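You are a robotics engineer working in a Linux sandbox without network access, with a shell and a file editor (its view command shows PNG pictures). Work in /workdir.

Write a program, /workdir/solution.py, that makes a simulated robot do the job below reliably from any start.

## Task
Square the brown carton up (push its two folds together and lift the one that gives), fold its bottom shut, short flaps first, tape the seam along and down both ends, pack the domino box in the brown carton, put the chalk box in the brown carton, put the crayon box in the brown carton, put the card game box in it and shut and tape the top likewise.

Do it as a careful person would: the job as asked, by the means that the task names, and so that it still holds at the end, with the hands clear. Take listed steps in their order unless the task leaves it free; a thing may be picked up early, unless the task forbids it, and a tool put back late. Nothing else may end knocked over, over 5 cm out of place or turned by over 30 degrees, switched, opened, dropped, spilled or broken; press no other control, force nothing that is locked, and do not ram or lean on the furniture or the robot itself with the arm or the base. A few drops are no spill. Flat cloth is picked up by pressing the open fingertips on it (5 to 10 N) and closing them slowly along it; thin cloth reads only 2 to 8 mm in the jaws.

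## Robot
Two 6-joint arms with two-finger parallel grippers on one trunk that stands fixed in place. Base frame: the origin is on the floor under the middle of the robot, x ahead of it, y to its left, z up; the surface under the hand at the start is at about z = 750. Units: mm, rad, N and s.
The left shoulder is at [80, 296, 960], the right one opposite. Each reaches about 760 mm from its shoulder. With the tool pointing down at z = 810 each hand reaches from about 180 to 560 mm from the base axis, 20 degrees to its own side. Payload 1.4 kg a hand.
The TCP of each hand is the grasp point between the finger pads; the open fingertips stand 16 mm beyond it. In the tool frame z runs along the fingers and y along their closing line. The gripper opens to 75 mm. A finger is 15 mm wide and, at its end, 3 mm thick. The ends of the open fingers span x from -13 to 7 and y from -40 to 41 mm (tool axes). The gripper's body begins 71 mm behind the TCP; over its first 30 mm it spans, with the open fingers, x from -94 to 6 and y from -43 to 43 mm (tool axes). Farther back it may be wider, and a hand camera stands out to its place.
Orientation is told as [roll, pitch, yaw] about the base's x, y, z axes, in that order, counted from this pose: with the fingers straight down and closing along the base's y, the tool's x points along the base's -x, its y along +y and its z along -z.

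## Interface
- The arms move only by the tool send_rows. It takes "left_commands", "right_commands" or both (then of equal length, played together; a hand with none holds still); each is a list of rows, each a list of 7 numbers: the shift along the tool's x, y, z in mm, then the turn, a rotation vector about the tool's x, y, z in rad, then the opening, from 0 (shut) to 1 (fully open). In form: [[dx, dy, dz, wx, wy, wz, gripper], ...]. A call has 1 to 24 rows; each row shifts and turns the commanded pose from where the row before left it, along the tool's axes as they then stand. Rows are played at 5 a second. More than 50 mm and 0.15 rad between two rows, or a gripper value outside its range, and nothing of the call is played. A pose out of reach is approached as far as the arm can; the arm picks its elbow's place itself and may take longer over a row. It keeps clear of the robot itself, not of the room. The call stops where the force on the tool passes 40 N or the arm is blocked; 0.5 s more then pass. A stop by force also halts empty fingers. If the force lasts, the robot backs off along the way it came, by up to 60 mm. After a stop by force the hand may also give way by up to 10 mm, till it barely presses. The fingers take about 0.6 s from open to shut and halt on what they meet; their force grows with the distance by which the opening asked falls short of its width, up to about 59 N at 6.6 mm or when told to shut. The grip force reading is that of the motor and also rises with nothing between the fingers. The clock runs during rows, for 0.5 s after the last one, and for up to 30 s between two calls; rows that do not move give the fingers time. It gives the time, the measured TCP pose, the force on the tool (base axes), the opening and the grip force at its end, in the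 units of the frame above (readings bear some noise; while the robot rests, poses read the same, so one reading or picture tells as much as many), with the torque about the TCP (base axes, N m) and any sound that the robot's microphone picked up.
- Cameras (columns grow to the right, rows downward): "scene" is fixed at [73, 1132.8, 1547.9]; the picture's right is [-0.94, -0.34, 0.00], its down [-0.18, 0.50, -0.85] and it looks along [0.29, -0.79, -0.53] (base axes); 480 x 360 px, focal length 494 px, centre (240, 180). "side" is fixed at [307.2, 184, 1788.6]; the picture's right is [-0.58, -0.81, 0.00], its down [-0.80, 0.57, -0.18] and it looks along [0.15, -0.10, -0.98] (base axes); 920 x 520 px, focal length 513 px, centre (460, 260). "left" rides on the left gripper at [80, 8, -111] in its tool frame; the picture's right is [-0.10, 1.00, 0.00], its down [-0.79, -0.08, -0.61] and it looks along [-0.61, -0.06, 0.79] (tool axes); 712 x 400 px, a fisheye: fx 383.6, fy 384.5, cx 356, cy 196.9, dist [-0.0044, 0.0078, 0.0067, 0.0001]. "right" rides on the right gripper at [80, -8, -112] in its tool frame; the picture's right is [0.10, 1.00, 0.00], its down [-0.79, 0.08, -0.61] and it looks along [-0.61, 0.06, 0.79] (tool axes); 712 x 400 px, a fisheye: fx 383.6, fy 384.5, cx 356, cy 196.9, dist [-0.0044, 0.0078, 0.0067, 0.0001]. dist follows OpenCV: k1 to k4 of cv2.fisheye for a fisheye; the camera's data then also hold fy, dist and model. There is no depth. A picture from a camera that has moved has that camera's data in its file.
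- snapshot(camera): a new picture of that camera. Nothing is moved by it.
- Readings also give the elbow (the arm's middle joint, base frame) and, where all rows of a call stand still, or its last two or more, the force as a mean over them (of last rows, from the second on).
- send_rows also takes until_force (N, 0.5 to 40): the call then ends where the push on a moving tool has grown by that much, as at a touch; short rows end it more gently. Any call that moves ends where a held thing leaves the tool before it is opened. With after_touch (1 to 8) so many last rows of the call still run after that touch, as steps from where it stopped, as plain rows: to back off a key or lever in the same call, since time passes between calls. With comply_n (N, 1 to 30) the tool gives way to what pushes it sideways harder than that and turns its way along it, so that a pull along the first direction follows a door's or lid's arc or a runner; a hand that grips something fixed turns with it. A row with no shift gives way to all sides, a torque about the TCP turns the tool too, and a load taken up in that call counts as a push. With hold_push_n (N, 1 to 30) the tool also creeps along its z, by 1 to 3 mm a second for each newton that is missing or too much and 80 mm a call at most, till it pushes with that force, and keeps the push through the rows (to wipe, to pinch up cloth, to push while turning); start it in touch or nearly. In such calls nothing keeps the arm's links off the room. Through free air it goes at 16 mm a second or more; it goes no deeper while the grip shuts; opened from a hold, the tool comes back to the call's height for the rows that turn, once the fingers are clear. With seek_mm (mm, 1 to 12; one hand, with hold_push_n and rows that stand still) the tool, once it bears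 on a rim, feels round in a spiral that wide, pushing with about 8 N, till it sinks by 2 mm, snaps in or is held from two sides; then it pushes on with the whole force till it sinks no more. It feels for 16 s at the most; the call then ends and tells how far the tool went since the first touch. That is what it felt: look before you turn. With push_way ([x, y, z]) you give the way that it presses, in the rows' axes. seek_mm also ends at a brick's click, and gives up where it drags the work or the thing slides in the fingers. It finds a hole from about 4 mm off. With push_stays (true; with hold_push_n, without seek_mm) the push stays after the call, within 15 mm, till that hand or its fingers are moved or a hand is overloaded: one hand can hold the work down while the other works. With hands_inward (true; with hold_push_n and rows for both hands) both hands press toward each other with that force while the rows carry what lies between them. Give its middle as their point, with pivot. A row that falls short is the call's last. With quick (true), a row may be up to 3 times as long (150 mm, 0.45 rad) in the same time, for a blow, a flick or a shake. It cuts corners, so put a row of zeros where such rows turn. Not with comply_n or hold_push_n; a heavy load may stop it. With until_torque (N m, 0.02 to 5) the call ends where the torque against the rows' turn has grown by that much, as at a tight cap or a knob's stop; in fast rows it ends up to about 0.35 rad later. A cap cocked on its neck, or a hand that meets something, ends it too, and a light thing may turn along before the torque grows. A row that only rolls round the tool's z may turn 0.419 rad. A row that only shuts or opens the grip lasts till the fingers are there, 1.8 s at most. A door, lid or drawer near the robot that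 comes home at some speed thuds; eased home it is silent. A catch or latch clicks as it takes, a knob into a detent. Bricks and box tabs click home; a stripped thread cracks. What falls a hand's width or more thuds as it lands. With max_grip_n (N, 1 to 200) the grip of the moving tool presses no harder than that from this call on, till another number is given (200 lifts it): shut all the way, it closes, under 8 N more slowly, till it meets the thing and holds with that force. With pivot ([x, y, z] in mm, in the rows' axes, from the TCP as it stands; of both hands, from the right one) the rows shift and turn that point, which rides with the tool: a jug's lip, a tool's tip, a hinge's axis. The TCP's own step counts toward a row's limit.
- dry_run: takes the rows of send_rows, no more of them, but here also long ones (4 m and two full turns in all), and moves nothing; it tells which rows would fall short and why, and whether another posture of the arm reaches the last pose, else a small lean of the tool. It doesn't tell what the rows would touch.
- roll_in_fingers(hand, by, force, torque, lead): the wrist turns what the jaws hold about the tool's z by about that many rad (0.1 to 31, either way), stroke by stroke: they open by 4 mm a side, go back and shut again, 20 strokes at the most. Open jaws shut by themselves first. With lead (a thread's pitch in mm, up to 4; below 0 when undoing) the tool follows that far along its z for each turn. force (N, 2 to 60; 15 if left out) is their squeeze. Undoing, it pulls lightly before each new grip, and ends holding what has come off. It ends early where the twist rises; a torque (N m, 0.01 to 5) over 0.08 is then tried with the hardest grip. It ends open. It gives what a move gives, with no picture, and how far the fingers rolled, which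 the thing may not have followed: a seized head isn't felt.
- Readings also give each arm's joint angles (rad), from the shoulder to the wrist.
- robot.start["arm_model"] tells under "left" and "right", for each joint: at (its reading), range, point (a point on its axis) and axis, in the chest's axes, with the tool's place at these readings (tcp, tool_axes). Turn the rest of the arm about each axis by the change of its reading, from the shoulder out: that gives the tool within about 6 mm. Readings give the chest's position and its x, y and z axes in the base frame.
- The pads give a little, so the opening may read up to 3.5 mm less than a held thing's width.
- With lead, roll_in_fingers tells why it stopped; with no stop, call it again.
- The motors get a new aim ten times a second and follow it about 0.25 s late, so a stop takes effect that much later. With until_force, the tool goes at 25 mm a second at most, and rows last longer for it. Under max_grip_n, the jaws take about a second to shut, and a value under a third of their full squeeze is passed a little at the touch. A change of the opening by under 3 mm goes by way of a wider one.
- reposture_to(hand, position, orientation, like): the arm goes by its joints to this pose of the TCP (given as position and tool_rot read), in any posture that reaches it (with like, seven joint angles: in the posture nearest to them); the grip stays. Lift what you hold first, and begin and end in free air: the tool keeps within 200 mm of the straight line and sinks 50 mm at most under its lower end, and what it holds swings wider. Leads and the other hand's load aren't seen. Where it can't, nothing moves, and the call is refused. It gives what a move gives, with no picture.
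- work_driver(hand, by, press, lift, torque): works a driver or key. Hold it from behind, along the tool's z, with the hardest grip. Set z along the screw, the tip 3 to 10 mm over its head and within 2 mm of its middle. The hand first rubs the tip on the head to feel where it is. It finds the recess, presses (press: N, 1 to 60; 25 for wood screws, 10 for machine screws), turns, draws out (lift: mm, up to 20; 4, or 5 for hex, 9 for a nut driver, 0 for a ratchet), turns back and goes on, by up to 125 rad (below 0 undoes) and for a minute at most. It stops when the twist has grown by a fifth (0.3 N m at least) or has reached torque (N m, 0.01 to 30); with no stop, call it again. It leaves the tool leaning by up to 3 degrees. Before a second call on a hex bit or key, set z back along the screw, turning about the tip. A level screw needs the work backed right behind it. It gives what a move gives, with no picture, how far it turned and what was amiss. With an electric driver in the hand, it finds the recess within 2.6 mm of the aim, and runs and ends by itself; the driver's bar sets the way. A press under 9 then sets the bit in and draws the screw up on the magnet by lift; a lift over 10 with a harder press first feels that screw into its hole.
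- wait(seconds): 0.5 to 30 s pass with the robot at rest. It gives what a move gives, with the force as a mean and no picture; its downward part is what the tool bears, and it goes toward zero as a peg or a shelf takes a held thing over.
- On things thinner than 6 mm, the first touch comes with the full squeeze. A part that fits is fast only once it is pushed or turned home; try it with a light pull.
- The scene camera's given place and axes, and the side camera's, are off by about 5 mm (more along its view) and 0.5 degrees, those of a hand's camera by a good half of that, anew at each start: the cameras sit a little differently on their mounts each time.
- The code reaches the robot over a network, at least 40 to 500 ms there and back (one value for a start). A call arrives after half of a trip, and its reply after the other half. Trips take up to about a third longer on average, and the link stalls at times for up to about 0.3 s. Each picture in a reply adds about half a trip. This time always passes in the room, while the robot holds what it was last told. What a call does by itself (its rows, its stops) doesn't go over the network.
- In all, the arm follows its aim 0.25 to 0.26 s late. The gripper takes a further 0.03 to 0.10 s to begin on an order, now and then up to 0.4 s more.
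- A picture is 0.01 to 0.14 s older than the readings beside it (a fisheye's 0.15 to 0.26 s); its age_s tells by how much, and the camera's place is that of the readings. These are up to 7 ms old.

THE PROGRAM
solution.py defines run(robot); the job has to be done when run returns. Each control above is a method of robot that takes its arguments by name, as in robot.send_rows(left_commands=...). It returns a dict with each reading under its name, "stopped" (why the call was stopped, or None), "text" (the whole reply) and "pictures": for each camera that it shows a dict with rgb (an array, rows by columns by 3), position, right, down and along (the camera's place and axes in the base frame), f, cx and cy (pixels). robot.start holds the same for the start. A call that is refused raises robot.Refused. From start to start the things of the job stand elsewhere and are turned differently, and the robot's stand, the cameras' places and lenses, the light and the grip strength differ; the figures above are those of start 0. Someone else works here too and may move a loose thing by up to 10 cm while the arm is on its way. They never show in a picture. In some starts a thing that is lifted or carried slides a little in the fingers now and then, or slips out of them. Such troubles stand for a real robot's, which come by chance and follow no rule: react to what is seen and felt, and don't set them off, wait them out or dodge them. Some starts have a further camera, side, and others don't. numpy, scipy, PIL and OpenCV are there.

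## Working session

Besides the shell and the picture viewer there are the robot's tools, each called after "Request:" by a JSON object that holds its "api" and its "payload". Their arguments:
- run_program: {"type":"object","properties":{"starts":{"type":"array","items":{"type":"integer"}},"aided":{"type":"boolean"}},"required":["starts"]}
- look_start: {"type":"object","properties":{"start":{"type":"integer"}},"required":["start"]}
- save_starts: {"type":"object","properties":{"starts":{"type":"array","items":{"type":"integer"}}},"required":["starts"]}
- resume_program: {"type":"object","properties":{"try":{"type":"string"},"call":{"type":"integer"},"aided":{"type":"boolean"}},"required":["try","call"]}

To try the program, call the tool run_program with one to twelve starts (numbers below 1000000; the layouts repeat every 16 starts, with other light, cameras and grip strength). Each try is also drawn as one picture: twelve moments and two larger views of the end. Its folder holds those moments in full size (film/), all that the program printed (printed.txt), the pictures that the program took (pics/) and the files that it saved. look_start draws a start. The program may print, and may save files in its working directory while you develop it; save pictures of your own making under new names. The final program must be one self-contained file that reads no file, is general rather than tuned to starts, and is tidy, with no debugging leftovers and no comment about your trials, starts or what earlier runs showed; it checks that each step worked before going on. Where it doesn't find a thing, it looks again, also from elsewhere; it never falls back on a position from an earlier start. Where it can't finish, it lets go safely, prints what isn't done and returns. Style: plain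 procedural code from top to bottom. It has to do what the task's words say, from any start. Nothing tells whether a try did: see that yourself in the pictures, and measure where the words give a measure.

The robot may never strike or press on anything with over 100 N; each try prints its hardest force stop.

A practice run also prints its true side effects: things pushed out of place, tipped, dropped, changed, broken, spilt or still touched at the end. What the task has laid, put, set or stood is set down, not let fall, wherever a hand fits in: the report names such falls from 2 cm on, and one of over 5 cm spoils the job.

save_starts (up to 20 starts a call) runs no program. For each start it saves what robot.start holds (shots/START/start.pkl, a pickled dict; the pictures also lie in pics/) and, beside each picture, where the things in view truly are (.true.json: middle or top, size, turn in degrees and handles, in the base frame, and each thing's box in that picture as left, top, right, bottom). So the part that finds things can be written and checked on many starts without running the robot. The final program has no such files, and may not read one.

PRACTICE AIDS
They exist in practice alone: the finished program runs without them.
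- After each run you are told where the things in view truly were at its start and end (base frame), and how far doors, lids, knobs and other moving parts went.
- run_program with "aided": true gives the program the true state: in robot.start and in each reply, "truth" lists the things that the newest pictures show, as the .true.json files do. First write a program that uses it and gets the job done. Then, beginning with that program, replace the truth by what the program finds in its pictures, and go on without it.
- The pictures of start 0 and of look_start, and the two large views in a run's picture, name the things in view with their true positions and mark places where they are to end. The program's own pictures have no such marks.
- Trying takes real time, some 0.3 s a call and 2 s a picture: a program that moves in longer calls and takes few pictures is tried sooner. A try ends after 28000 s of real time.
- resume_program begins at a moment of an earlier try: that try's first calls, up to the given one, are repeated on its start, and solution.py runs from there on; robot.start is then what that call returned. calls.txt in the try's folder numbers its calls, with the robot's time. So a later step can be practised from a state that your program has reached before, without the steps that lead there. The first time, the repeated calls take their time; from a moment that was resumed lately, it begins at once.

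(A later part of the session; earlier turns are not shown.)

```bash
cd /workdir; ls; ls dev src; wc -l src/*.py dev/*.py; cat src/a_motion.py
```

```text
dev
pics
runs
shots
solution.py
src
src_v1
start0
v
dev:
__pycache__
aid.py
cam.py
crop.py
e1.py
e2.py
fake.py
fake2.py
fk.sh
hand.py
kin.py
last.sh
lay.py
lib.py
mont.py
p.sh
s1.py
s10.py
s11.py
s12.py
s13.py
s2.py
s3.py
s4.py
s5.py
s6.py
s7.py
s8.py
s9.py
steps.py
tr.sh

src:
a_motion.py
c_steps.py
   380 src/a_motion.py
   802 src/c_steps.py
   114 dev/aid.py
    42 dev/cam.py
     8 dev/crop.py
    36 dev/e1.py
    55 dev/e2.py
    32 dev/fake.py
    69 dev/fake2.py
    15 dev/hand.py
    52 dev/kin.py
    29 dev/lay.py
   176 dev/lib.py
    13 dev/mont.py
    24 dev/s1.py
    26 dev/s10.py
     8 dev/s11.py
     8 dev/s12.py
    23 dev/s13.py
    12 dev/s2.py
    12 dev/s3.py
    15 dev/s4.py
    12 dev/s5.py
    26 dev/s6.py
    19 dev/s7.py
    15 dev/s8.py
    29 dev/s9.py
   177 dev/steps.py
  2229 total
"""Squares up a flat carton, tapes its bottom, packs four boxes in it and tapes its top.

Lengths are in mm, forces in N and angles in degrees, apart from joint angles (rad).
An aim is (position, axes, opening, force): a pose of a hand and the force it is to exert there.
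"""
from math import acos, asin, atan2, cos, degrees, hypot, pi, radians, sin

import cv2
import numpy as np
from scipy.spatial.transform import Rotation

ZERO = np.zeros(3)
UP = np.array([0., 0., 1.])
HANDS = ('left', 'right')
SIDE = {'left': 1, 'right': -1}

ARM_BASE = {'left': np.array([60., 300., 960.]), 'right': np.array([60., -300., 960.])}
JOINT_LOW = np.array([-2.58, -1.536, 0.035, -1.536, -1.536, -2.059])
JOINT_HIGH = np.array([2.58, 2.059, 3.054, 1.536, 1.536, 2.059])
JOINT_STIFFNESS = np.array([80., 80., 80., 10., 10., 10.])
WRIST_TO_TCP = np.array([44., 0., 166.3])
HAND_OUTLINE = np.array([(x, y, z) for x in (-94, -44, 6) for y in (-43, 43) for z in (-71, -101)]
                        + [(40, 0, -117), (98, 0, -122), (82, 0, -103), (-80, 0, -170), (-10, 0, -170),
                           (-44, 0, -235), (0, 40, 16), (0, -40, 16), (-20, 0, -30)], float)
BEAM = (np.array([40., 0., 0.]), 0., (240., 840.), 885.)
NOTHING = (ZERO, 0., (1., 1.), 0.)

BOARD_TOP = 759.
BOARD_SIZE = (400., 880.)
LENGTH, WIDTH, HEIGHT, FLAP = 203.4, 143.4, 94., 70.
BOTTOM_UP_Z, UPRIGHT_Z = BOARD_TOP + 121, BOARD_TOP + 52.3
TAPING_HEADING = 140.
CREASE_TIME = 8.
CLAMP_FORCE = 6.
BOX_GRIP = 30.
BOXES = {'domino box': (115., 46., 36.), 'chalk box': (85., 45., 30.),
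         'crayon box': (95., 50., 28.), 'card game box': (82., 54., 24.)}

GUN_HUB = np.array([-110., 57.5, 0.])
GUN_HANDLE = np.array([-195., 32., -3.])
GUN_OUTLINE = np.array([(x, y, z) for x, y in ((12, 0), (-12, 35), (-60, 80), (-110, 112), (-110, 0), (-290, 32))
                        for z in (-25, 25)], float)
GUN_LYING_Z = BOARD_TOP + 27

arms = {}
world = {}


class Trouble(Exception):
    """A step could not be carried through."""


# ---------------------------------------------------------------- geometry

def vec(*parts):
    return np.array(parts, float)


def unit(v):
    return v / np.linalg.norm(v)


def flat(v):
    return vec(v[0], v[1], 0)


def bearing(v):
    return degrees(atan2(v[1], v[0]))


def heading(angle):
    return vec(cos(radians(angle)), sin(radians(angle)), 0)


def wrapped(angle, period=360.):
    return (angle + period / 2) % period - period / 2


def about_x(angle):
    c, s = cos(radians(angle)), sin(radians(angle))
    return np.array([[1, 0, 0], [0, c, -s], [0, s, c]])


def about_y(angle):
    c, s = cos(radians(angle)), sin(radians(angle))
    return np.array([[c, 0, s], [0, 1, 0], [-s, 0, c]])


def about_z(angle):
    c, s = cos(radians(angle)), sin(radians(angle))
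    return np.array([[c, -s, 0], [s, c, 0], [0, 0, 1]])


def about(axis, angle):
    return Rotation.from_rotvec(axis * radians(angle)).as_matrix()


def turn_between(a, b):
    return Rotation.from_matrix(a.T @ b).as_rotvec()


def blend(a, b, share):
    return a @ Rotation.from_rotvec(turn_between(a, b) * share).as_matrix()


def axes(z, x):
    z = unit(z)
    x = unit(x - z * (x @ z))
    return np.column_stack([x, np.cross(z, x), z])


def block(low, high):
    return np.array([(x, y, z) for x in (low[0], high[0]) for y in (low[1], high[1]) for z in (low[2], high[2])], float)


def leaning(way, lean):
    """Tool axes that point down and by lean toward way, with the camera on the low side."""
    return axes(way * sin(radians(lean)) - UP * cos(radians(lean)), -way - UP * 0.5)


def fingertip(point, tool, opening=0., force=ZERO, edge=-3.):
    """The aim that puts the fingers' ends, at x = edge, on a point."""
    return point - tool @ vec(edge, 0, 16), tool, opening, force


def shifted(aim, shift):
    return aim[0] + shift, aim[1], aim[2], ZERO


def backed(aim, distance):
    return shifted(aim, -aim[1][:, 2] * distance)


# ---------------------------------------------------------------- arm model

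def arm_chain(hand, joints):
    """Pose of the tool, and each joint's axis and a point on it."""
    j = np.degrees(joints)
    turret = about_z(j[0])
    shoulder = ARM_BASE[hand] + turret[:, 0] * 20
    elbow = shoulder + (turret @ about_y(j[1]))[:, 2] * 264
    fore = elbow + turret @ about_y(j[1] + j[2]) @ vec(-60, 0, 245)
    pitched = turret @ about_y(j[1] + j[2] + j[3])
    wrist = fore + pitched[:, 2] * 74
    tool = pitched @ about_x(j[4]) @ about_z(j[5])
    hinges = [(UP, ARM_BASE[hand]), (turret[:, 1], shoulder), (turret[:, 1], elbow), (turret[:, 1], fore),
              (pitched[:, 0], wrist), (tool[:, 2], wrist)]
    return wrist + tool @ WRIST_TO_TCP, tool, hinges


def arm_joints(hand, position, tool):
    """Joint angles for a pose and their margin to the limits; below 0 it is out of reach."""
    wrist = position - tool @ WRIST_TO_TCP - ARM_BASE[hand]
    local = about_z(-bearing(wrist)) @ tool
    sway = -asin(min(1., max(-1., local[1, 2])))
    pitch = atan2(local[0, 2], local[2, 2])
    rest = (about_y(degrees(pitch)) @ about_x(degrees(sway))).T @ local
    out, high = hypot(wrist[0], wrist[1]) - 20 - 74 * sin(pitch), wrist[2] - 74 * cos(pitch)
    upper, fore = 264., hypot(245, 60)
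    stretch = (out ** 2 + high ** 2 - upper ** 2 - fore ** 2) / (2 * upper * fore)
    bend = acos(min(1., max(-1., stretch)))
    shoulder = atan2(out, high) - atan2(fore * sin(bend), upper + fore * cos(bend))
    elbow = bend + atan2(60, 245)
    joints = vec(radians(bearing(wrist)), shoulder, elbow, wrapped(pitch - shoulder - elbow, 2 * pi), sway,
                 atan2(rest[1, 0], rest[0, 0]))
    return joints, min((joints - JOINT_LOW).min(), (JOINT_HIGH - joints).min(), bend - 0.15 - max(0., stretch - 1))


def margin(hand, aim):
    return arm_joints(hand, aim[0], aim[1])[1]


def within_reach(hand, aim, axis=None):
    """The aim, tilted outward about the fingers' ends by as little as the arm needs."""
    tip = aim[0] + aim[1][:, 2] * 16
    if axis is None:
        axis = np.cross(unit(flat(tip - ARM_BASE[hand])), UP)
    for tilt in range(0, 60, 3):
        tool = about(axis, tilt) @ aim[1]
        tilted = (tip - tool[:, 2] * 16, tool, aim[2], aim[3])
        if margin(hand, tilted) > 0.2:
            return tilted
    return aim


def sprung_pose(hand, aim):
    """The pose to command so that the soft joints give the aim's force and carry the hand's load."""
    position, tool, _, force = aim
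    load = arms['load'][hand]
    if load is None and not force.any():
        return position, tool
    torque = ZERO
    if load is not None:
        weight, centre, contact = load
        torque = np.cross(tool @ centre, UP * weight) + np.cross(tool @ contact, force)
        force = force + UP * weight
    joints = arm_joints(hand, position, tool)[0]
    efforts = [axis @ (np.cross(position - point, force) + torque) / 1000 for axis, point in arm_chain(hand, joints)[2]]
    return arm_chain(hand, joints + np.array(efforts) / JOINT_STIFFNESS)[:2]


# ---------------------------------------------------------------- moving

def pose(hand):
    reply = arms['reply']
    tool = Rotation.from_euler('xyz', reply[hand + '_tool_rot']).as_matrix() @ np.diag([-1., 1., -1.])
    return np.array(reply[hand + '_position'], float), tool


def tip_position(hand):
    position, tool = pose(hand)
    return position + tool @ vec(-3, 0, 16)


def jaw_width(hand):
    return arms['reply'][hand + '_gripper_width']


def take_reply(reply):
    arms['reply'] = reply
    arms['heard'] += ' '.join(line for line in reply['text'].split('\n') if line.startswith('heard'))


def accept_pose(hand, opening):
    arms['sent'][hand] = pose(hand)
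    arms['aim'][hand] = (*pose(hand), opening, ZERO)


def move(step=30., rest=0, turn=0.12, grip_force=None, **ways):
    """Lead the named hands together through their lists of aims, in rows of at most step mm."""
    rows = {hand: [arms['aim'][hand]] for hand in ways}
    for leg in range(max(len(way) for way in ways.values())):
        spans = {hand: (rows[hand][-1], way[min(leg, len(way) - 1)]) for hand, way in ways.items()}
        count = 1
        for hand, (a, b) in spans.items():
            start, end = sprung_pose(hand, a), sprung_pose(hand, b)
            count = max(count, int(np.linalg.norm(end[0] - start[0]) / step + 0.999),
                        int(np.linalg.norm(turn_between(start[1], end[1])) / turn + 0.999))
        for hand, (a, b) in spans.items():
            opening = a[2] if b[2] is None else b[2]
            rows[hand] += [(a[0] + (b[0] - a[0]) * k, blend(a[1], b[1], k), opening, a[3] + (b[3] - a[3]) * k)
                           for k in np.arange(1, count + 1) / count]
    for hand in ways:
        rows[hand] = rows[hand][1:] + [rows[hand][-1]] * rest
        if min(margin(hand, aim) for aim in rows[hand]) < -0.12:
            raise Trouble(f'the {hand} hand cannot reach')
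    commands = {hand: rows_to_commands(hand, rows[hand]) for hand in ways}
    for first in range(0, len(next(iter(rows.values()))), 24):
        call = {hand + '_commands': [command for command, _ in commands[hand][first:first + 24]] for hand in ways}
        if grip_force:
            call['max_grip_n'] = grip_force
        for hand in ways:
            arms['aim'][hand] = rows[hand][first:first + 24][-1]
            arms['sent'][hand] = commands[hand][first:first + 24][-1][1]
        take_reply(arms['robot'].send_rows(**call))
        if arms['reply']['stopped']:
            for hand in ways:
                accept_pose(hand, arms['aim'][hand][2])
            raise Trouble(arms['reply']['stopped'])


def move_both(stations, **pace):
    move(**{hand: [station[hand] for station in stations] for hand in HANDS}, **pace)


def rows_to_commands(hand, rows):
    commands = []
    position, tool = arms['sent'][hand]
    for aim in rows:
        target = sprung_pose(hand, aim)
        shift, turn = tool.T @ (target[0] - position), turn_between(tool, target[1])
        shift *= min(1., 49.5 / (np.linalg.norm(shift) + 1e-9))
        turn *= min(1., 0.149 / (np.linalg.norm(turn) + 1e-9))
        position, tool = position + tool @ shift, tool @ Rotation.from_rotvec(turn).as_matrix()
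        commands.append(([*map(float, shift), *map(float, turn), float(aim[2])], (position, tool)))
    return commands


def distance_to_block(points, centre, yaw, size, top):
    """How far each point lies outside an upright block; below 0 it is inside."""
    local = (points - flat(centre)) @ about_z(yaw)
    beyond = np.stack([abs(local[..., 0]) - size[0] / 2, abs(local[..., 1]) - size[1] / 2, local[..., 2] - top], -1)
    return np.linalg.norm(np.maximum(beyond, 0), axis=-1) + np.minimum(beyond.max(axis=-1), 0)


def left_fence():
    """The room left of the board, where tall things stand."""
    if world['board'] is None:
        return NOTHING
    centre, yaw = world['board']
    return centre + about_z(yaw) @ vec(100, BOARD_SIZE[1] / 2 + 225, 0), yaw, (560., 400.), 990.


def hand_points(hand, position, tool):
    return position + np.vstack([HAND_OUTLINE, *arms['held'][hand]]) @ tool.T


def curve(controls, shares):
    a, b, c, d = controls
    return [a * (1 - k) ** 3 + 3 * b * k * (1 - k) ** 2 + 3 * c * k * k * (1 - k) + d * k ** 3 for k in shares]


def free_way(hand, goal, other_way):
    """Control points, in joint angles, of a way to an aim that bows up or aside as far as the obstacles need."""
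    a, d = arm_joints(hand, *arms['aim'][hand][:2])[0], arm_joints(hand, *goal[:2])[0]
    shares = np.linspace(0, 1, 16)
    other = HANDS[hand == 'left']
    others = np.array([hand_points(other, *arm_chain(other, joints)[:2]) for joints in curve(other_way, shares)])

    def cost(controls):
        way = curve(controls, shares)
        points = np.array([hand_points(hand, *arm_chain(hand, joints)[:2]) for joints in way])
        rooms = [distance_to_block(points, *obstacle).min(axis=1) for obstacle in (BEAM, world['bulk'], left_fence())]
        rooms.append(points[..., 2].min(axis=1) - BOARD_TOP - 60)
        rooms.append(np.linalg.norm(points[:, :, None] - others[:, None], axis=3).min(axis=(1, 2)) - 40)
        return (np.maximum(0, 40 - np.array(rooms)) ** 2).sum() + 60 * np.linalg.norm(np.diff(way, axis=0), axis=1).sum()

    def options(joints, toward):
        plain = joints + (toward - joints) / 3
        bows = [vec(turn, -rise, -rise * bend, rise * (1 + bend) * keep, 0, 0) for turn in (0, 0.4, -0.4)
                for rise, bend, keep in ((0, 0, 0), (0.4, 0, 1), (0.3, 1, 0.5), (0.7, 0.3, 0.7))]
        return [plain] + [np.clip(joints + bow, JOINT_LOW + 0.05, JOINT_HIGH - 0.05) for bow in bows[1:]]

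    controls = [a, options(a, d)[0], options(d, a)[0], d]
    for _ in range(2):
        controls = min(([a, b, controls[2], d] for b in options(a, d)), key=cost)
        controls = min(([a, controls[1], c, d] for c in options(d, a)), key=cost)
    return controls


def swing(**goals):
    """Take the named hands to their aims by the joints, through free air."""
    ways = {}
    for hand in HANDS:
        goal = goals.get(hand, arms['aim'][hand])
        if hand in goals and margin(hand, goal) < 0:
            raise Trouble(f'the {hand} hand cannot reach')
        ways[hand] = np.linspace(arm_joints(hand, *arms['aim'][hand][:2])[0], arm_joints(hand, *goal[:2])[0], 4)
    fine = np.linspace(0, 1, 60)
    effort = 1e-6
    for hand, goal in goals.items():
        ways[hand] = free_way(hand, goal, ways[HANDS[hand == 'left']])
        poses = [arm_chain(hand, joints)[:2] for joints in curve(ways[hand], fine)]
        effort = np.maximum(effort, [max(np.linalg.norm(b[0] - a[0]) / 42, np.linalg.norm(turn_between(a[1], b[1])) / 0.135)
                                     for a, b in zip(poses, poses[1:])])
    done = np.concatenate([[0], np.cumsum(effort)])
    shares = np.interp(np.linspace(0, done[-1], int(done[-1]) + 2)[1:], done, fine)
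    move(step=48, turn=0.147, **{hand: [(*arm_chain(hand, joints)[:2], goal[2], ZERO) for joints in curve(ways[hand], shares)]
                                 for hand, goal in goals.items()})


def settle(hand, aim, slack=2.):
    """Work off the joints' friction until the hand stands at the aim; gives the offset that it took."""
    offset = arms['aim'][hand][0] - aim[0]
    for _ in range(3):
        error = aim[0] - pose(hand)[0]
        if np.linalg.norm(error) < slack or np.linalg.norm(offset + error) > 20:
            break
        offset = offset + error
        move(**{hand: [shifted(aim, offset)]})
    return offset


def set_jaws(hand, opening, force=None):
    position, tool, _, push = arms['aim'][hand]
    move(rest=1, grip_force=force, **{hand: [(position, tool, opening, push)]})


def dwell(seconds):
    take_reply(arms['robot'].wait(seconds=seconds))


def watch_aim(hand, spot):
    """A raised pose, clear of the work, from which the hand's camera overlooks a spot."""
    joints = vec(radians(bearing(spot - ARM_BASE[hand])), -0.15, 1.4, 1.45, 0, 0)
    return (*arm_chain(hand, joints)[:2], 1., ZERO)


def withdraw(*hands):
    swing(**{hand: watch_aim(hand, world['spot']) for hand in hands})
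```

```bash
cd /workdir; sed -n 1,420p src/c_steps.py
```

```text
# ---------------------------------------------------------------- loose boxes

def outline(centre, yaw, size, spacing=15.):
    xs = np.linspace(-size[0] / 2, size[0] / 2, int(size[0] / spacing) + 2)
    ys = np.linspace(-size[1] / 2, size[1] / 2, int(size[1] / spacing) + 2)
    return flat(centre) + np.array([(x, y, 0) for x in xs for y in ys]) @ about_z(yaw).T


def gap(points, area):
    """How far the nearest of the points lies outside a rectangle (centre, yaw, size)."""
    centre, yaw, size = area
    beyond = np.abs((points - centre) @ about_z(yaw))[..., :2] - np.array(size[:2]) / 2
    return (np.linalg.norm(np.maximum(beyond, 0), axis=-1) + np.minimum(beyond.max(axis=-1), 0)).min(axis=-1)


def on_board(points):
    centre, yaw = world['board']
    return (np.array(BOARD_SIZE) / 2 - np.abs((points - centre) @ about_z(yaw))[..., :2]).min(axis=(-1, -2))


def box_areas(but=None):
    return [(*world['boxes'][name], BOXES[name]) for name in world['boxes'] if name != but]


def gun_areas(hub, yaw):
    turn = about_z(yaw)
    return [(hub, yaw, (112, 112)), (hub + turn @ vec(80, -42, 0), yaw - 25, (95, 55)),
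            (hub + turn @ vec(-115, -25, 0), yaw, (135, 30))]


def work_areas():
    """Where the carton is tipped and turned."""
    spot = world['spot']
    return [(spot, 90, (236, 268)), (spot, 115, (240, 180)), (spot, TAPING_HEADING, (240, 180))]


def box_tool(yaw, pitch=0., tilt=0.):
    """Tool axes over a box, with the camera toward yaw and lowered by pitch."""
    return about_z(yaw) @ about_x(tilt) @ about_y(pitch) @ np.diag([1., -1., -1.])


def box_grip(name, centre, yaw, pitch, tilt, along):
    return (flat(centre) + heading(yaw) * along + UP * (BOARD_TOP + BOXES[name][2] - 4),
            box_tool(yaw, pitch, tilt), min(1., (BOXES[name][1] + 26) / 75), ZERO)


def grip_room(name, aim, bulk):
    """Free room round the open hand at a box."""
    tips = aim[0] + block((-26, -aim[2] * 37.5 - 6, 0), (7, aim[2] * 37.5 + 6, 0)) @ aim[1].T
    hand = aim[0] + HAND_OUTLINE @ aim[1].T
    return min([gap(tips, area) for area in box_areas(name) + gun_areas(*world['gun'])]
               + [distance_to_block(hand, *bulk).min() - 12, distance_to_block(hand, *left_fence()).min() - 12,
                  distance_to_block(hand[hand[:, 2] > 800], *BEAM).min() - 12])


def choose_grip(name, centre, yaw, along, hands, bulk):
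    """The cost, hand and attitude (yaw, pitch, tilt) of the squarest grip on a box, or None."""
    choices = []
    for hand in hands:
        for way in (yaw, yaw + 180):
            for pitch in (0, 8, -8, 16):
                for tilt in (0, 6, -6, 12, -12):
                    aim = box_grip(name, centre, way, pitch, tilt, along)
                    if margin(hand, aim) > 0.12 and grip_room(name, aim, bulk) > 0:
                        cost = abs(pitch) + 2 * abs(tilt) + np.linalg.norm(flat(centre - ARM_BASE[hand])) / 10
                        choices.append((cost - 10 * min(margin(hand, aim), 0.4), hand, (way, pitch, tilt)))
    return min(choices, default=None)


def hover(hand, aim, height):
    return within_reach(hand, shifted(aim, UP * height))


def approach(hand, aim, height):
    swing(**{hand: hover(hand, aim, height + 30)})
    move(rest=1, **{hand: [hover(hand, aim, height)]})


def lift_away(hand):
    move(step=40, **{hand: [hover(hand, arms['aim'][hand], 80)]})


def drag_box(name):
    """Draw a box that cannot be gripped where it lies toward one of the arms."""
    centre, yaw = world['boxes'][name]
    points = outline(centre, yaw, BOXES[name])
    others = box_areas(name) + gun_areas(*world['gun'])
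    if world['carton'] is not None:
        others.append((*world['carton'], (LENGTH + 20, WIDTH + 20)))
    choices = []
    for hand in HANDS:
        distance = np.linalg.norm(flat(centre - ARM_BASE[hand]))
        for skew in (0, 20, -20, 40, -40, 60, -60):
            way = heading(bearing(ARM_BASE[hand] - centre) + skew)
            travel = max(60., distance - 490)
            behind = flat(centre) + way * (((points - centre) @ way).min() - 20) + UP * (BOARD_TOP + 8)
            tool = leaning(-way, 12)
            start = within_reach(hand, fingertip(behind, tool, 0.45))
            end = within_reach(hand, fingertip(behind + way * (travel + 20), tool, 0.45))
            room = min(gap(points + way * travel * k, area) for area in others for k in (0.5, 1))
            room = min(room, on_board(flat(centre)[None] + way * travel) - 30)
            if min(margin(hand, start), margin(hand, end)) > 0.1:
                choices.append((distance + abs(skew) - 5 * min(room, 15), hand, start, end))
    if not choices:
        raise Trouble(f'the {name} is out of reach')
    _, hand, start, end = min(choices, key=lambda choice: choice[0])
    approach(hand, start, 70)
    move(step=15, **{hand: [start]})
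    move(step=12, rest=1, **{hand: [end]})
    lift_away(hand)
    withdraw(hand)


def pick_box(name, along, hands=HANDS):
    """Grip a box at a distance along it from its middle and lift it; gives the hand and the grip's attitude."""
    for _ in range(6):
        find_box(name)
        choice = (choose_grip(name, *world['boxes'][name], along, hands, world['bulk'])
                  or choose_grip(name, *world['boxes'][name], along, HANDS, world['bulk']))
        if choice is None:
            drag_box(name)
            continue
        _, hand, (way, pitch, tilt) = choice
        expected = world['boxes'][name][0]
        approach(hand, box_grip(name, expected, way, pitch, tilt, along), 100)
        if see_box(name, hand) and np.linalg.norm(world['boxes'][name][0] - expected) < 30:
            centre, yaw = world['boxes'][name]
            way += wrapped(yaw - way, 180)
            aim = box_grip(name, centre, way, pitch, tilt, along)
            if margin(hand, aim) > 0:
                above = hover(hand, aim, 42)
                move(**{hand: [above]})
                move(step=15, rest=1, **{hand: [shifted(aim, flat(settle(hand, above)))]})
                set_jaws(hand, 0., BOX_GRIP)
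                move(step=20, **{hand: [hover(hand, (*aim[:2], 0., ZERO), 55)]})
                if holds_box(name, hand):
                    length, width, height = BOXES[name]
                    arms['held'][hand] = block((-along - length / 2, -width / 2, 0), (length / 2 - along, width / 2, height))
                    return hand, (way, pitch, tilt)
                move(step=15, **{hand: [(*aim[:2], 0., ZERO)]} if jaw_width(hand) > 5 else {hand: [above]})
                set_jaws(hand, 1.)
        lift_away(hand)
        withdraw(hand)
    raise Trouble(f'the {name} could not be gripped')


def holds_box(name, hand):
    return -6 < jaw_width(hand) - BOXES[name][1] < 4


def packing_grip(name):
    """How far from its middle a box is held to be packed."""
    return BOXES[name][0] / 2 - 18


def parking_place(name, hand, pitch, areas):
    """The cost, centre and yaw of a free place outside the areas from which a box can later be packed."""
    start = world['boxes'][name][0]
    hub, gun_yaw = world['gun']
    solid = box_areas(name) + gun_areas(hub, gun_yaw)
    standing = world['spot'], 90, (LENGTH + 20, WIDTH + 20), BOARD_TOP + 175
    centres = outline(*world['board'], BOARD_SIZE, 15.)
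    choices = []
    for yaw in range(0, 180, 15):
        points = centres[:, None] + outline(ZERO, yaw, BOXES[name], 25.)
        cost = (np.linalg.norm(centres - flat(start), axis=1) + 40 * np.maximum(0, 5 - on_board(points))
                - 40 * np.minimum(np.min([gap(points, area) for area in solid], axis=0), 20)
                - 20 * np.minimum(np.min([gap(points, area) for area in areas], axis=0), 15)
                - 3 * np.minimum(gap(points, (hub - heading(gun_yaw) * 50, gun_yaw, (220, 110))), 50))
        choices += [(cost[k], tuple(centres[k]), yaw) for k in range(len(centres))
                    if np.linalg.norm(flat(centres[k] - ARM_BASE[hand])) < 530]
    for cost, centre, yaw in sorted(choices)[:1500]:
        for way in (yaw, yaw - 180):
            aim = box_grip(name, vec(*centre), way, pitch, 0, 0)
            if margin(hand, aim) > 0.2 and grip_room(name, aim, world['bulk']) > 0 and choose_grip(
                    name, vec(*centre), way, packing_grip(name), HANDS, standing):
                return cost, vec(*centre), way
    return np.inf, start, world['boxes'][name][1]


def move_box_clear(name, areas):
    hand = min(HANDS, key=lambda hand: parking_place(name, hand, 0, areas)[0])
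    hand, (_, pitch, _) = pick_box(name, 0., [hand])
    _, centre, yaw = parking_place(name, hand, pitch, areas)
    aim = box_grip(name, centre, yaw, pitch, 0, 0)
    holding = (*aim[:2], 0., ZERO)
    approach(hand, holding, 60)
    move(step=15, rest=1, **{hand: [shifted(holding, flat(settle(hand, hover(hand, holding, 60))) - UP * 2)]})
    set_jaws(hand, aim[2])
    arms['held'][hand] = []
    world['boxes'][name] = centre, yaw
    lift_away(hand)
    withdraw(hand)


def clear_areas(areas, also_taken=()):
    for name in list(world['boxes']):
        if min(gap(outline(*world['boxes'][name], BOXES[name]), area) for area in areas) < 0:
            move_box_clear(name, areas + list(also_taken))


# ---------------------------------------------------------------- squaring up

def flat_area(centre, yaw, room=0.):
    """The flat carton, from the middle of the long wall that it lies on."""
    return centre - heading(yaw + 90) * 70, yaw, (241 + 2 * room, 340 + 2 * room)


def fold_areas(centre, yaw):
    """Where the fingers come down beside the flat carton's two folds."""
    turn = about_z(yaw)
    return [(centre + turn @ vec(0, 130, 0), yaw, (70, 60)), (centre + turn @ vec(45, 190, 0), yaw, (110, 80)),
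            (centre + turn @ vec(20, -262, 0), yaw, (90, 44))]


def squaring_place():
    """The nearest place on the board where both arms have room and can push hard on the folds."""
    centre, yaw, _ = world['tube']
    board = world['board'][0]
    nearest = max(385., board[0] - 75)
    goal = vec(np.clip(centre[0], nearest, nearest + 20), np.clip(centre[1], -25, min(105., board[1] + 85)), 0)
    return (centre, yaw) if np.linalg.norm(goal - centre) < 22 and abs(yaw) < 7 else (goal, 0.)


def slide_flat_carton(goal, goal_yaw):
    """Draw the flat carton over the board under two fingertips."""
    def press(centre, yaw, up, force=ZERO):
        point = flat(centre) - heading(yaw + 90) * 30 + UP * (BOARD_TOP + 11 + up)
        return within_reach('left', fingertip(point, box_tool(yaw + 180), 1., force))

    centre, yaw, _ = world['tube']
    approach('left', press(centre, yaw, 0), 50)
    move(left=[press(centre, yaw, 12)])
    move(step=4, left=[press(centre, yaw, -6)])
    move(step=8, rest=1, left=[press(centre, yaw, 0, -UP * 4)])
    drag = unit(goal - centre + 1e-6) * 2.9 - UP * 4
    move(step=12, rest=1, left=[press(centre + (goal - centre) * k, yaw + (goal_yaw - yaw) * k, 0, drag) for k in np.linspace(0, 1, 5)])
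    lead = ZERO
    for _ in range(3):
        lag = flat(press(goal, goal_yaw, 0)[0] - pose('left')[0])
        if np.linalg.norm(lag) > 6:
            lead = lead + lag
            move(step=8, rest=1, left=[press(goal + lead, goal_yaw, 0, drag)])
    move(step=12, left=[press(goal, goal_yaw, 0), press(goal, goal_yaw, 30)])
    lift_away('left')
    world['tube'] = goal, goal_yaw, 0.
    withdraw('left')
    see_tube()


def corner_offset(angle):
    """From the right-hand fold on the board to the corner that rises, in the lying carton's axes."""
    return vec(0, -140 * cos(radians(angle)), 140 * sin(radians(angle)))


def at_left_fold(turn, point, force=ZERO, lean=48.):
    tool = turn @ about_x(-lean) @ np.diag([-1., 1., -1.])
    return within_reach('left', fingertip(point, tool, 0., turn @ force), -turn[:, 1])


def at_right_fold(turn, point, force=ZERO, risen=0.):
    tool = turn @ axes(vec(0.05 + 0.35 * risen, 0.09, -1), vec(-1, 0, 0))
    return within_reach('right', fingertip(point, tool, 0., turn @ force), -turn[:, 1])


def left_fold():
    centre, yaw, _ = world['tube']
    return about_z(yaw), flat(centre) + UP * BOARD_TOP + heading(yaw + 90) * 100


def felt(hand, point, way):
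    """The point, moved along a way to where the hand's fingers are."""
    return point + way * ((tip_position(hand) - point) @ way)


def open_tube(lean):
    """Push the two folds together and lift the right one, which gives, until the walls stand."""
    turn, fold = left_fold()
    across = turn[:, 1]

    def left(point, force=ZERO):
        return at_left_fold(turn, point, force, lean)

    for _ in range(3):
        expected = fold
        swing(left=left(fold + across * 18 + UP * 110), right=at_right_fold(turn, fold - across * 358 + UP * 110))
        see_tube()
        turn, fold = left_fold()
        across = turn[:, 1]
        if np.linalg.norm(fold - expected) < 25:
            break
    corner = fold + turn @ (corner_offset(world['tube'][2]) - vec(0, 200, 0)) * vec(1, 1, 0)
    move(step=25, left=[left(fold + across * 18 + UP * z) for z in (50, 17)],
         right=[at_right_fold(turn, corner - across * 18 + UP * z) for z in (50, 17)])
    move(step=3.5, left=[left(fold + across * 18 - UP * 5)], right=[at_right_fold(turn, corner - across * 18 - UP * 4)])
    move(step=6, rest=1, left=[left(fold + UP * 2, vec(0, -4, -2.5))], right=[at_right_fold(turn, corner + UP * 2, vec(0, 4, -1.5))])
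    fold, corner = felt('left', fold, across), felt('right', corner, across)
    if abs((fold - corner) @ across - 342) > 16:
        move(left=[hover('left', left(fold + across * 18), 60)], right=[hover('right', at_right_fold(turn, corner - across * 18), 60)])
        return

    def raise_corner(stations, step):
        lefts, rights = [], []
        for angle, push in stations:
            way = unit(vec(0, 200, 0) - corner_offset(angle))
            lefts.append(left(fold + UP * 2, vec(0, -push * way[1], -2)))
            rights.append(at_right_fold(turn, corner + across * 140 + turn @ corner_offset(angle) + UP * (3 - angle / 8),
                                        way * push, min(1., angle / 70)))
        move(step=step, rest=1, left=lefts, right=rights)

    raise_corner(((0, 16), (4, 22), (5, 33)), 12)
    raise_corner(((9, 33),), 8)
    raise_corner(((15, 24), (22, 17), (30, 12), (42, 9)), 14)
    if np.linalg.norm(tip_position('left') - tip_position('right')) > 331:
        raise_corner(((22, 12), (3, 8)), 14)
        move(left=[left(fold + across * 18 + UP * 5)], right=[at_right_fold(turn, corner - across * 18 + UP * 5)])
        move(**{hand: [hover(hand, arms['aim'][hand], 60)] for hand in HANDS})
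        return
    raise_corner(((60, 6), (78, 5), (95, 4.5)), 14)
    fold = felt('left', fold, across)
    move(step=16, rest=1, left=[left(fold + UP * 2, vec(0, 0, -2))],
         right=[at_right_fold(turn, fold + turn @ corner_offset(angle) - UP * 8 - across * (200 + back), ZERO, 1.)
                for angle, back in ((70, 0), (50, 5), (35, 15), (20, 30))])
    move(left=[left(fold + across * 20 + UP * 40), left(fold + across * 45 + UP * 90)], right=[hover('right', arms['aim']['right'], 70)])
    world['tube'] = fold - across * 100, world['tube'][1], 45.
    world['bulk'] = fold - across * 160, world['tube'][1], (242, 320), BOARD_TOP + 110


def set_creases(most):
    """Fold the walls well past square, so that they stay square when they spring back."""
    turn, fold = left_fold()
    across, sprung = turn[:, 1], world['tube'][2]
    tool = turn @ axes(vec(0.25, 0.58, -1), vec(-1, 0, 0))

    def hook(angle, force=ZERO, up=0., back=0.):
        lead = fold + turn @ corner_offset(angle) + UP * (7 + up) + across * (36 - 200 - back)
        return within_reach('right', fingertip(lead - tool[:, 1] * 21.5, tool, 40 / 75, turn @ force), -tool[:, 1])

    def prop(out, up, force=ZERO):
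        return at_left_fold(turn, fold + across * out + UP * up, force, 40.)

    swing(left=prop(45, 100), right=hook(sprung, up=65, back=15))
    move(left=[prop(20, 50), prop(14, 17)], right=[hook(sprung, up=45, back=15), hook(sprung, up=25, back=15)])
    move(step=4, left=[prop(10, -3)], right=[hook(sprung, up=3, back=15)])
    move(step=12, rest=1, left=[prop(2, 2, vec(0, 0, -2))], right=[hook(sprung, up=3)])
    move(step=12, rest=1, left=[prop(0, 2, vec(0, -3, -2))],
         right=[hook(angle, vec(0, 2, 0), 2) for angle in np.arange(sprung + 12, 75, 15)]
         + [hook(max(80, sprung), vec(0, 3, -1)), hook(95, vec(0, 3, -6))])
    fold = felt('left', fold, across) - across * 2
    move(step=20, rest=1, left=[prop(90, 75)], right=[hook(95, vec(0, 2, -6))])
    move(step=12, rest=1, right=[hook(angle, vec(0, 1.5, -6)) for angle in np.linspace(100, most, 4)])
    dwell(CREASE_TIME)
    move(step=12, rest=1, right=[hook(angle, -UP * push) for angle, push in ((120, 5), (112, 4), (95, 3))]
         + [hook(85, up=8, back=12), hook(75, up=30, back=25)])
    move(right=[hover('right', arms['aim']['right'], 50)])
    world['tube'] = fold - across * 100, world['tube'][1], 85.
    world['bulk'] = *world['tube'][:2], (242, 215), BOARD_TOP + 145


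def square_up():
    leans, overs = [48, 53, 44, 50, 55, 46], [135, 142, 146]
    while world['tube'][2] < (80 if len(overs) > 1 else 74):
        if not leans or not overs:
            raise Trouble('the carton does not stay square')
        if world['tube'][2] < 15:
            open_tube(leans.pop(0))
        else:
            set_creases(overs.pop(0))
        withdraw(*HANDS)
        see_tube()


# ---------------------------------------------------------------- turning the carton over

def pointing_in(hand):
    """Tool axes of a hand that points at the carton from its own side."""
    return leaning(heading(-92 * SIDE[hand]), 60) @ about_z(-60 * SIDE[hand])


def clamp_aim(hand, centre, turn, force=0., out=0.):
    """A hand on its short wall: the right on two fingers that turn with the carton, the left on one point."""
    outward = turn[:, 1] * SIDE[hand]
    point = centre + outward * (LENGTH / 2 + 1 + out)
    if hand == 'left':
        return fingertip(point, pointing_in(hand), 0., -outward * force)
    forward = turn @ about_y(32)[:, 0]
    tool = axes(forward * sin(radians(32)) - outward * cos(radians(32)), -forward - outward)
    return fingertip(point, tool, 62 / 75, -outward * force, 4.)


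def tip_over(centre, way, low, high):
    """Clamp the carton between its short walls, lift it, tip it a quarter forward and set it down.

    low and high are its extent from the centre: (ahead, up).
    """
    goal, yaw = world['spot'], way - 90
    corners = block((low[0], -LENGTH / 2, low[1]), (high[0], LENGTH / 2, high[1]))

    def clamps(middle, turn, force=0., out=0.):
        return {hand: clamp_aim(hand, middle, turn, force, out) for hand in HANDS}

    def raised(station, height):
        return {hand: hover(hand, aim, height) for hand, aim in station.items()}

    turn = about_z(yaw)
    swing(**raised(clamps(centre, turn, out=38), 50))
    move_both([clamps(centre, turn, out=20)])
    move_both([clamps(centre, turn, 1.), clamps(centre, turn, CLAMP_FORCE)], step=6, rest=1)
    stations = []
    for share in np.linspace(0, 1, 11):
        turn = about_z(yaw * (1 - share) ** 2) @ about_y(90 * share)
        middle = flat(centre + (goal - centre) * share) + UP * (BOARD_TOP + 26 - (corners @ turn[2]).min())
        stations.append(clamps(middle, turn, CLAMP_FORCE))
    move_both(stations, step=22, rest=1)
    middle = middle - UP * 28
    move_both([clamps(middle, turn, CLAMP_FORCE), clamps(middle, turn, 1.)], step=6, rest=1)
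    move_both([raised(clamps(middle, turn, out=15), 8), raised(clamps(middle, turn, out=35), 45)], step=12)
    world['carton'] = goal, 90.
    world['bulk'] = goal + vec(high[1] + low[1], 0, 0) / 2, 0, (high[1] - low[1], LENGTH), BOARD_TOP + high[0] - low[0]
    withdraw(*HANDS)
```

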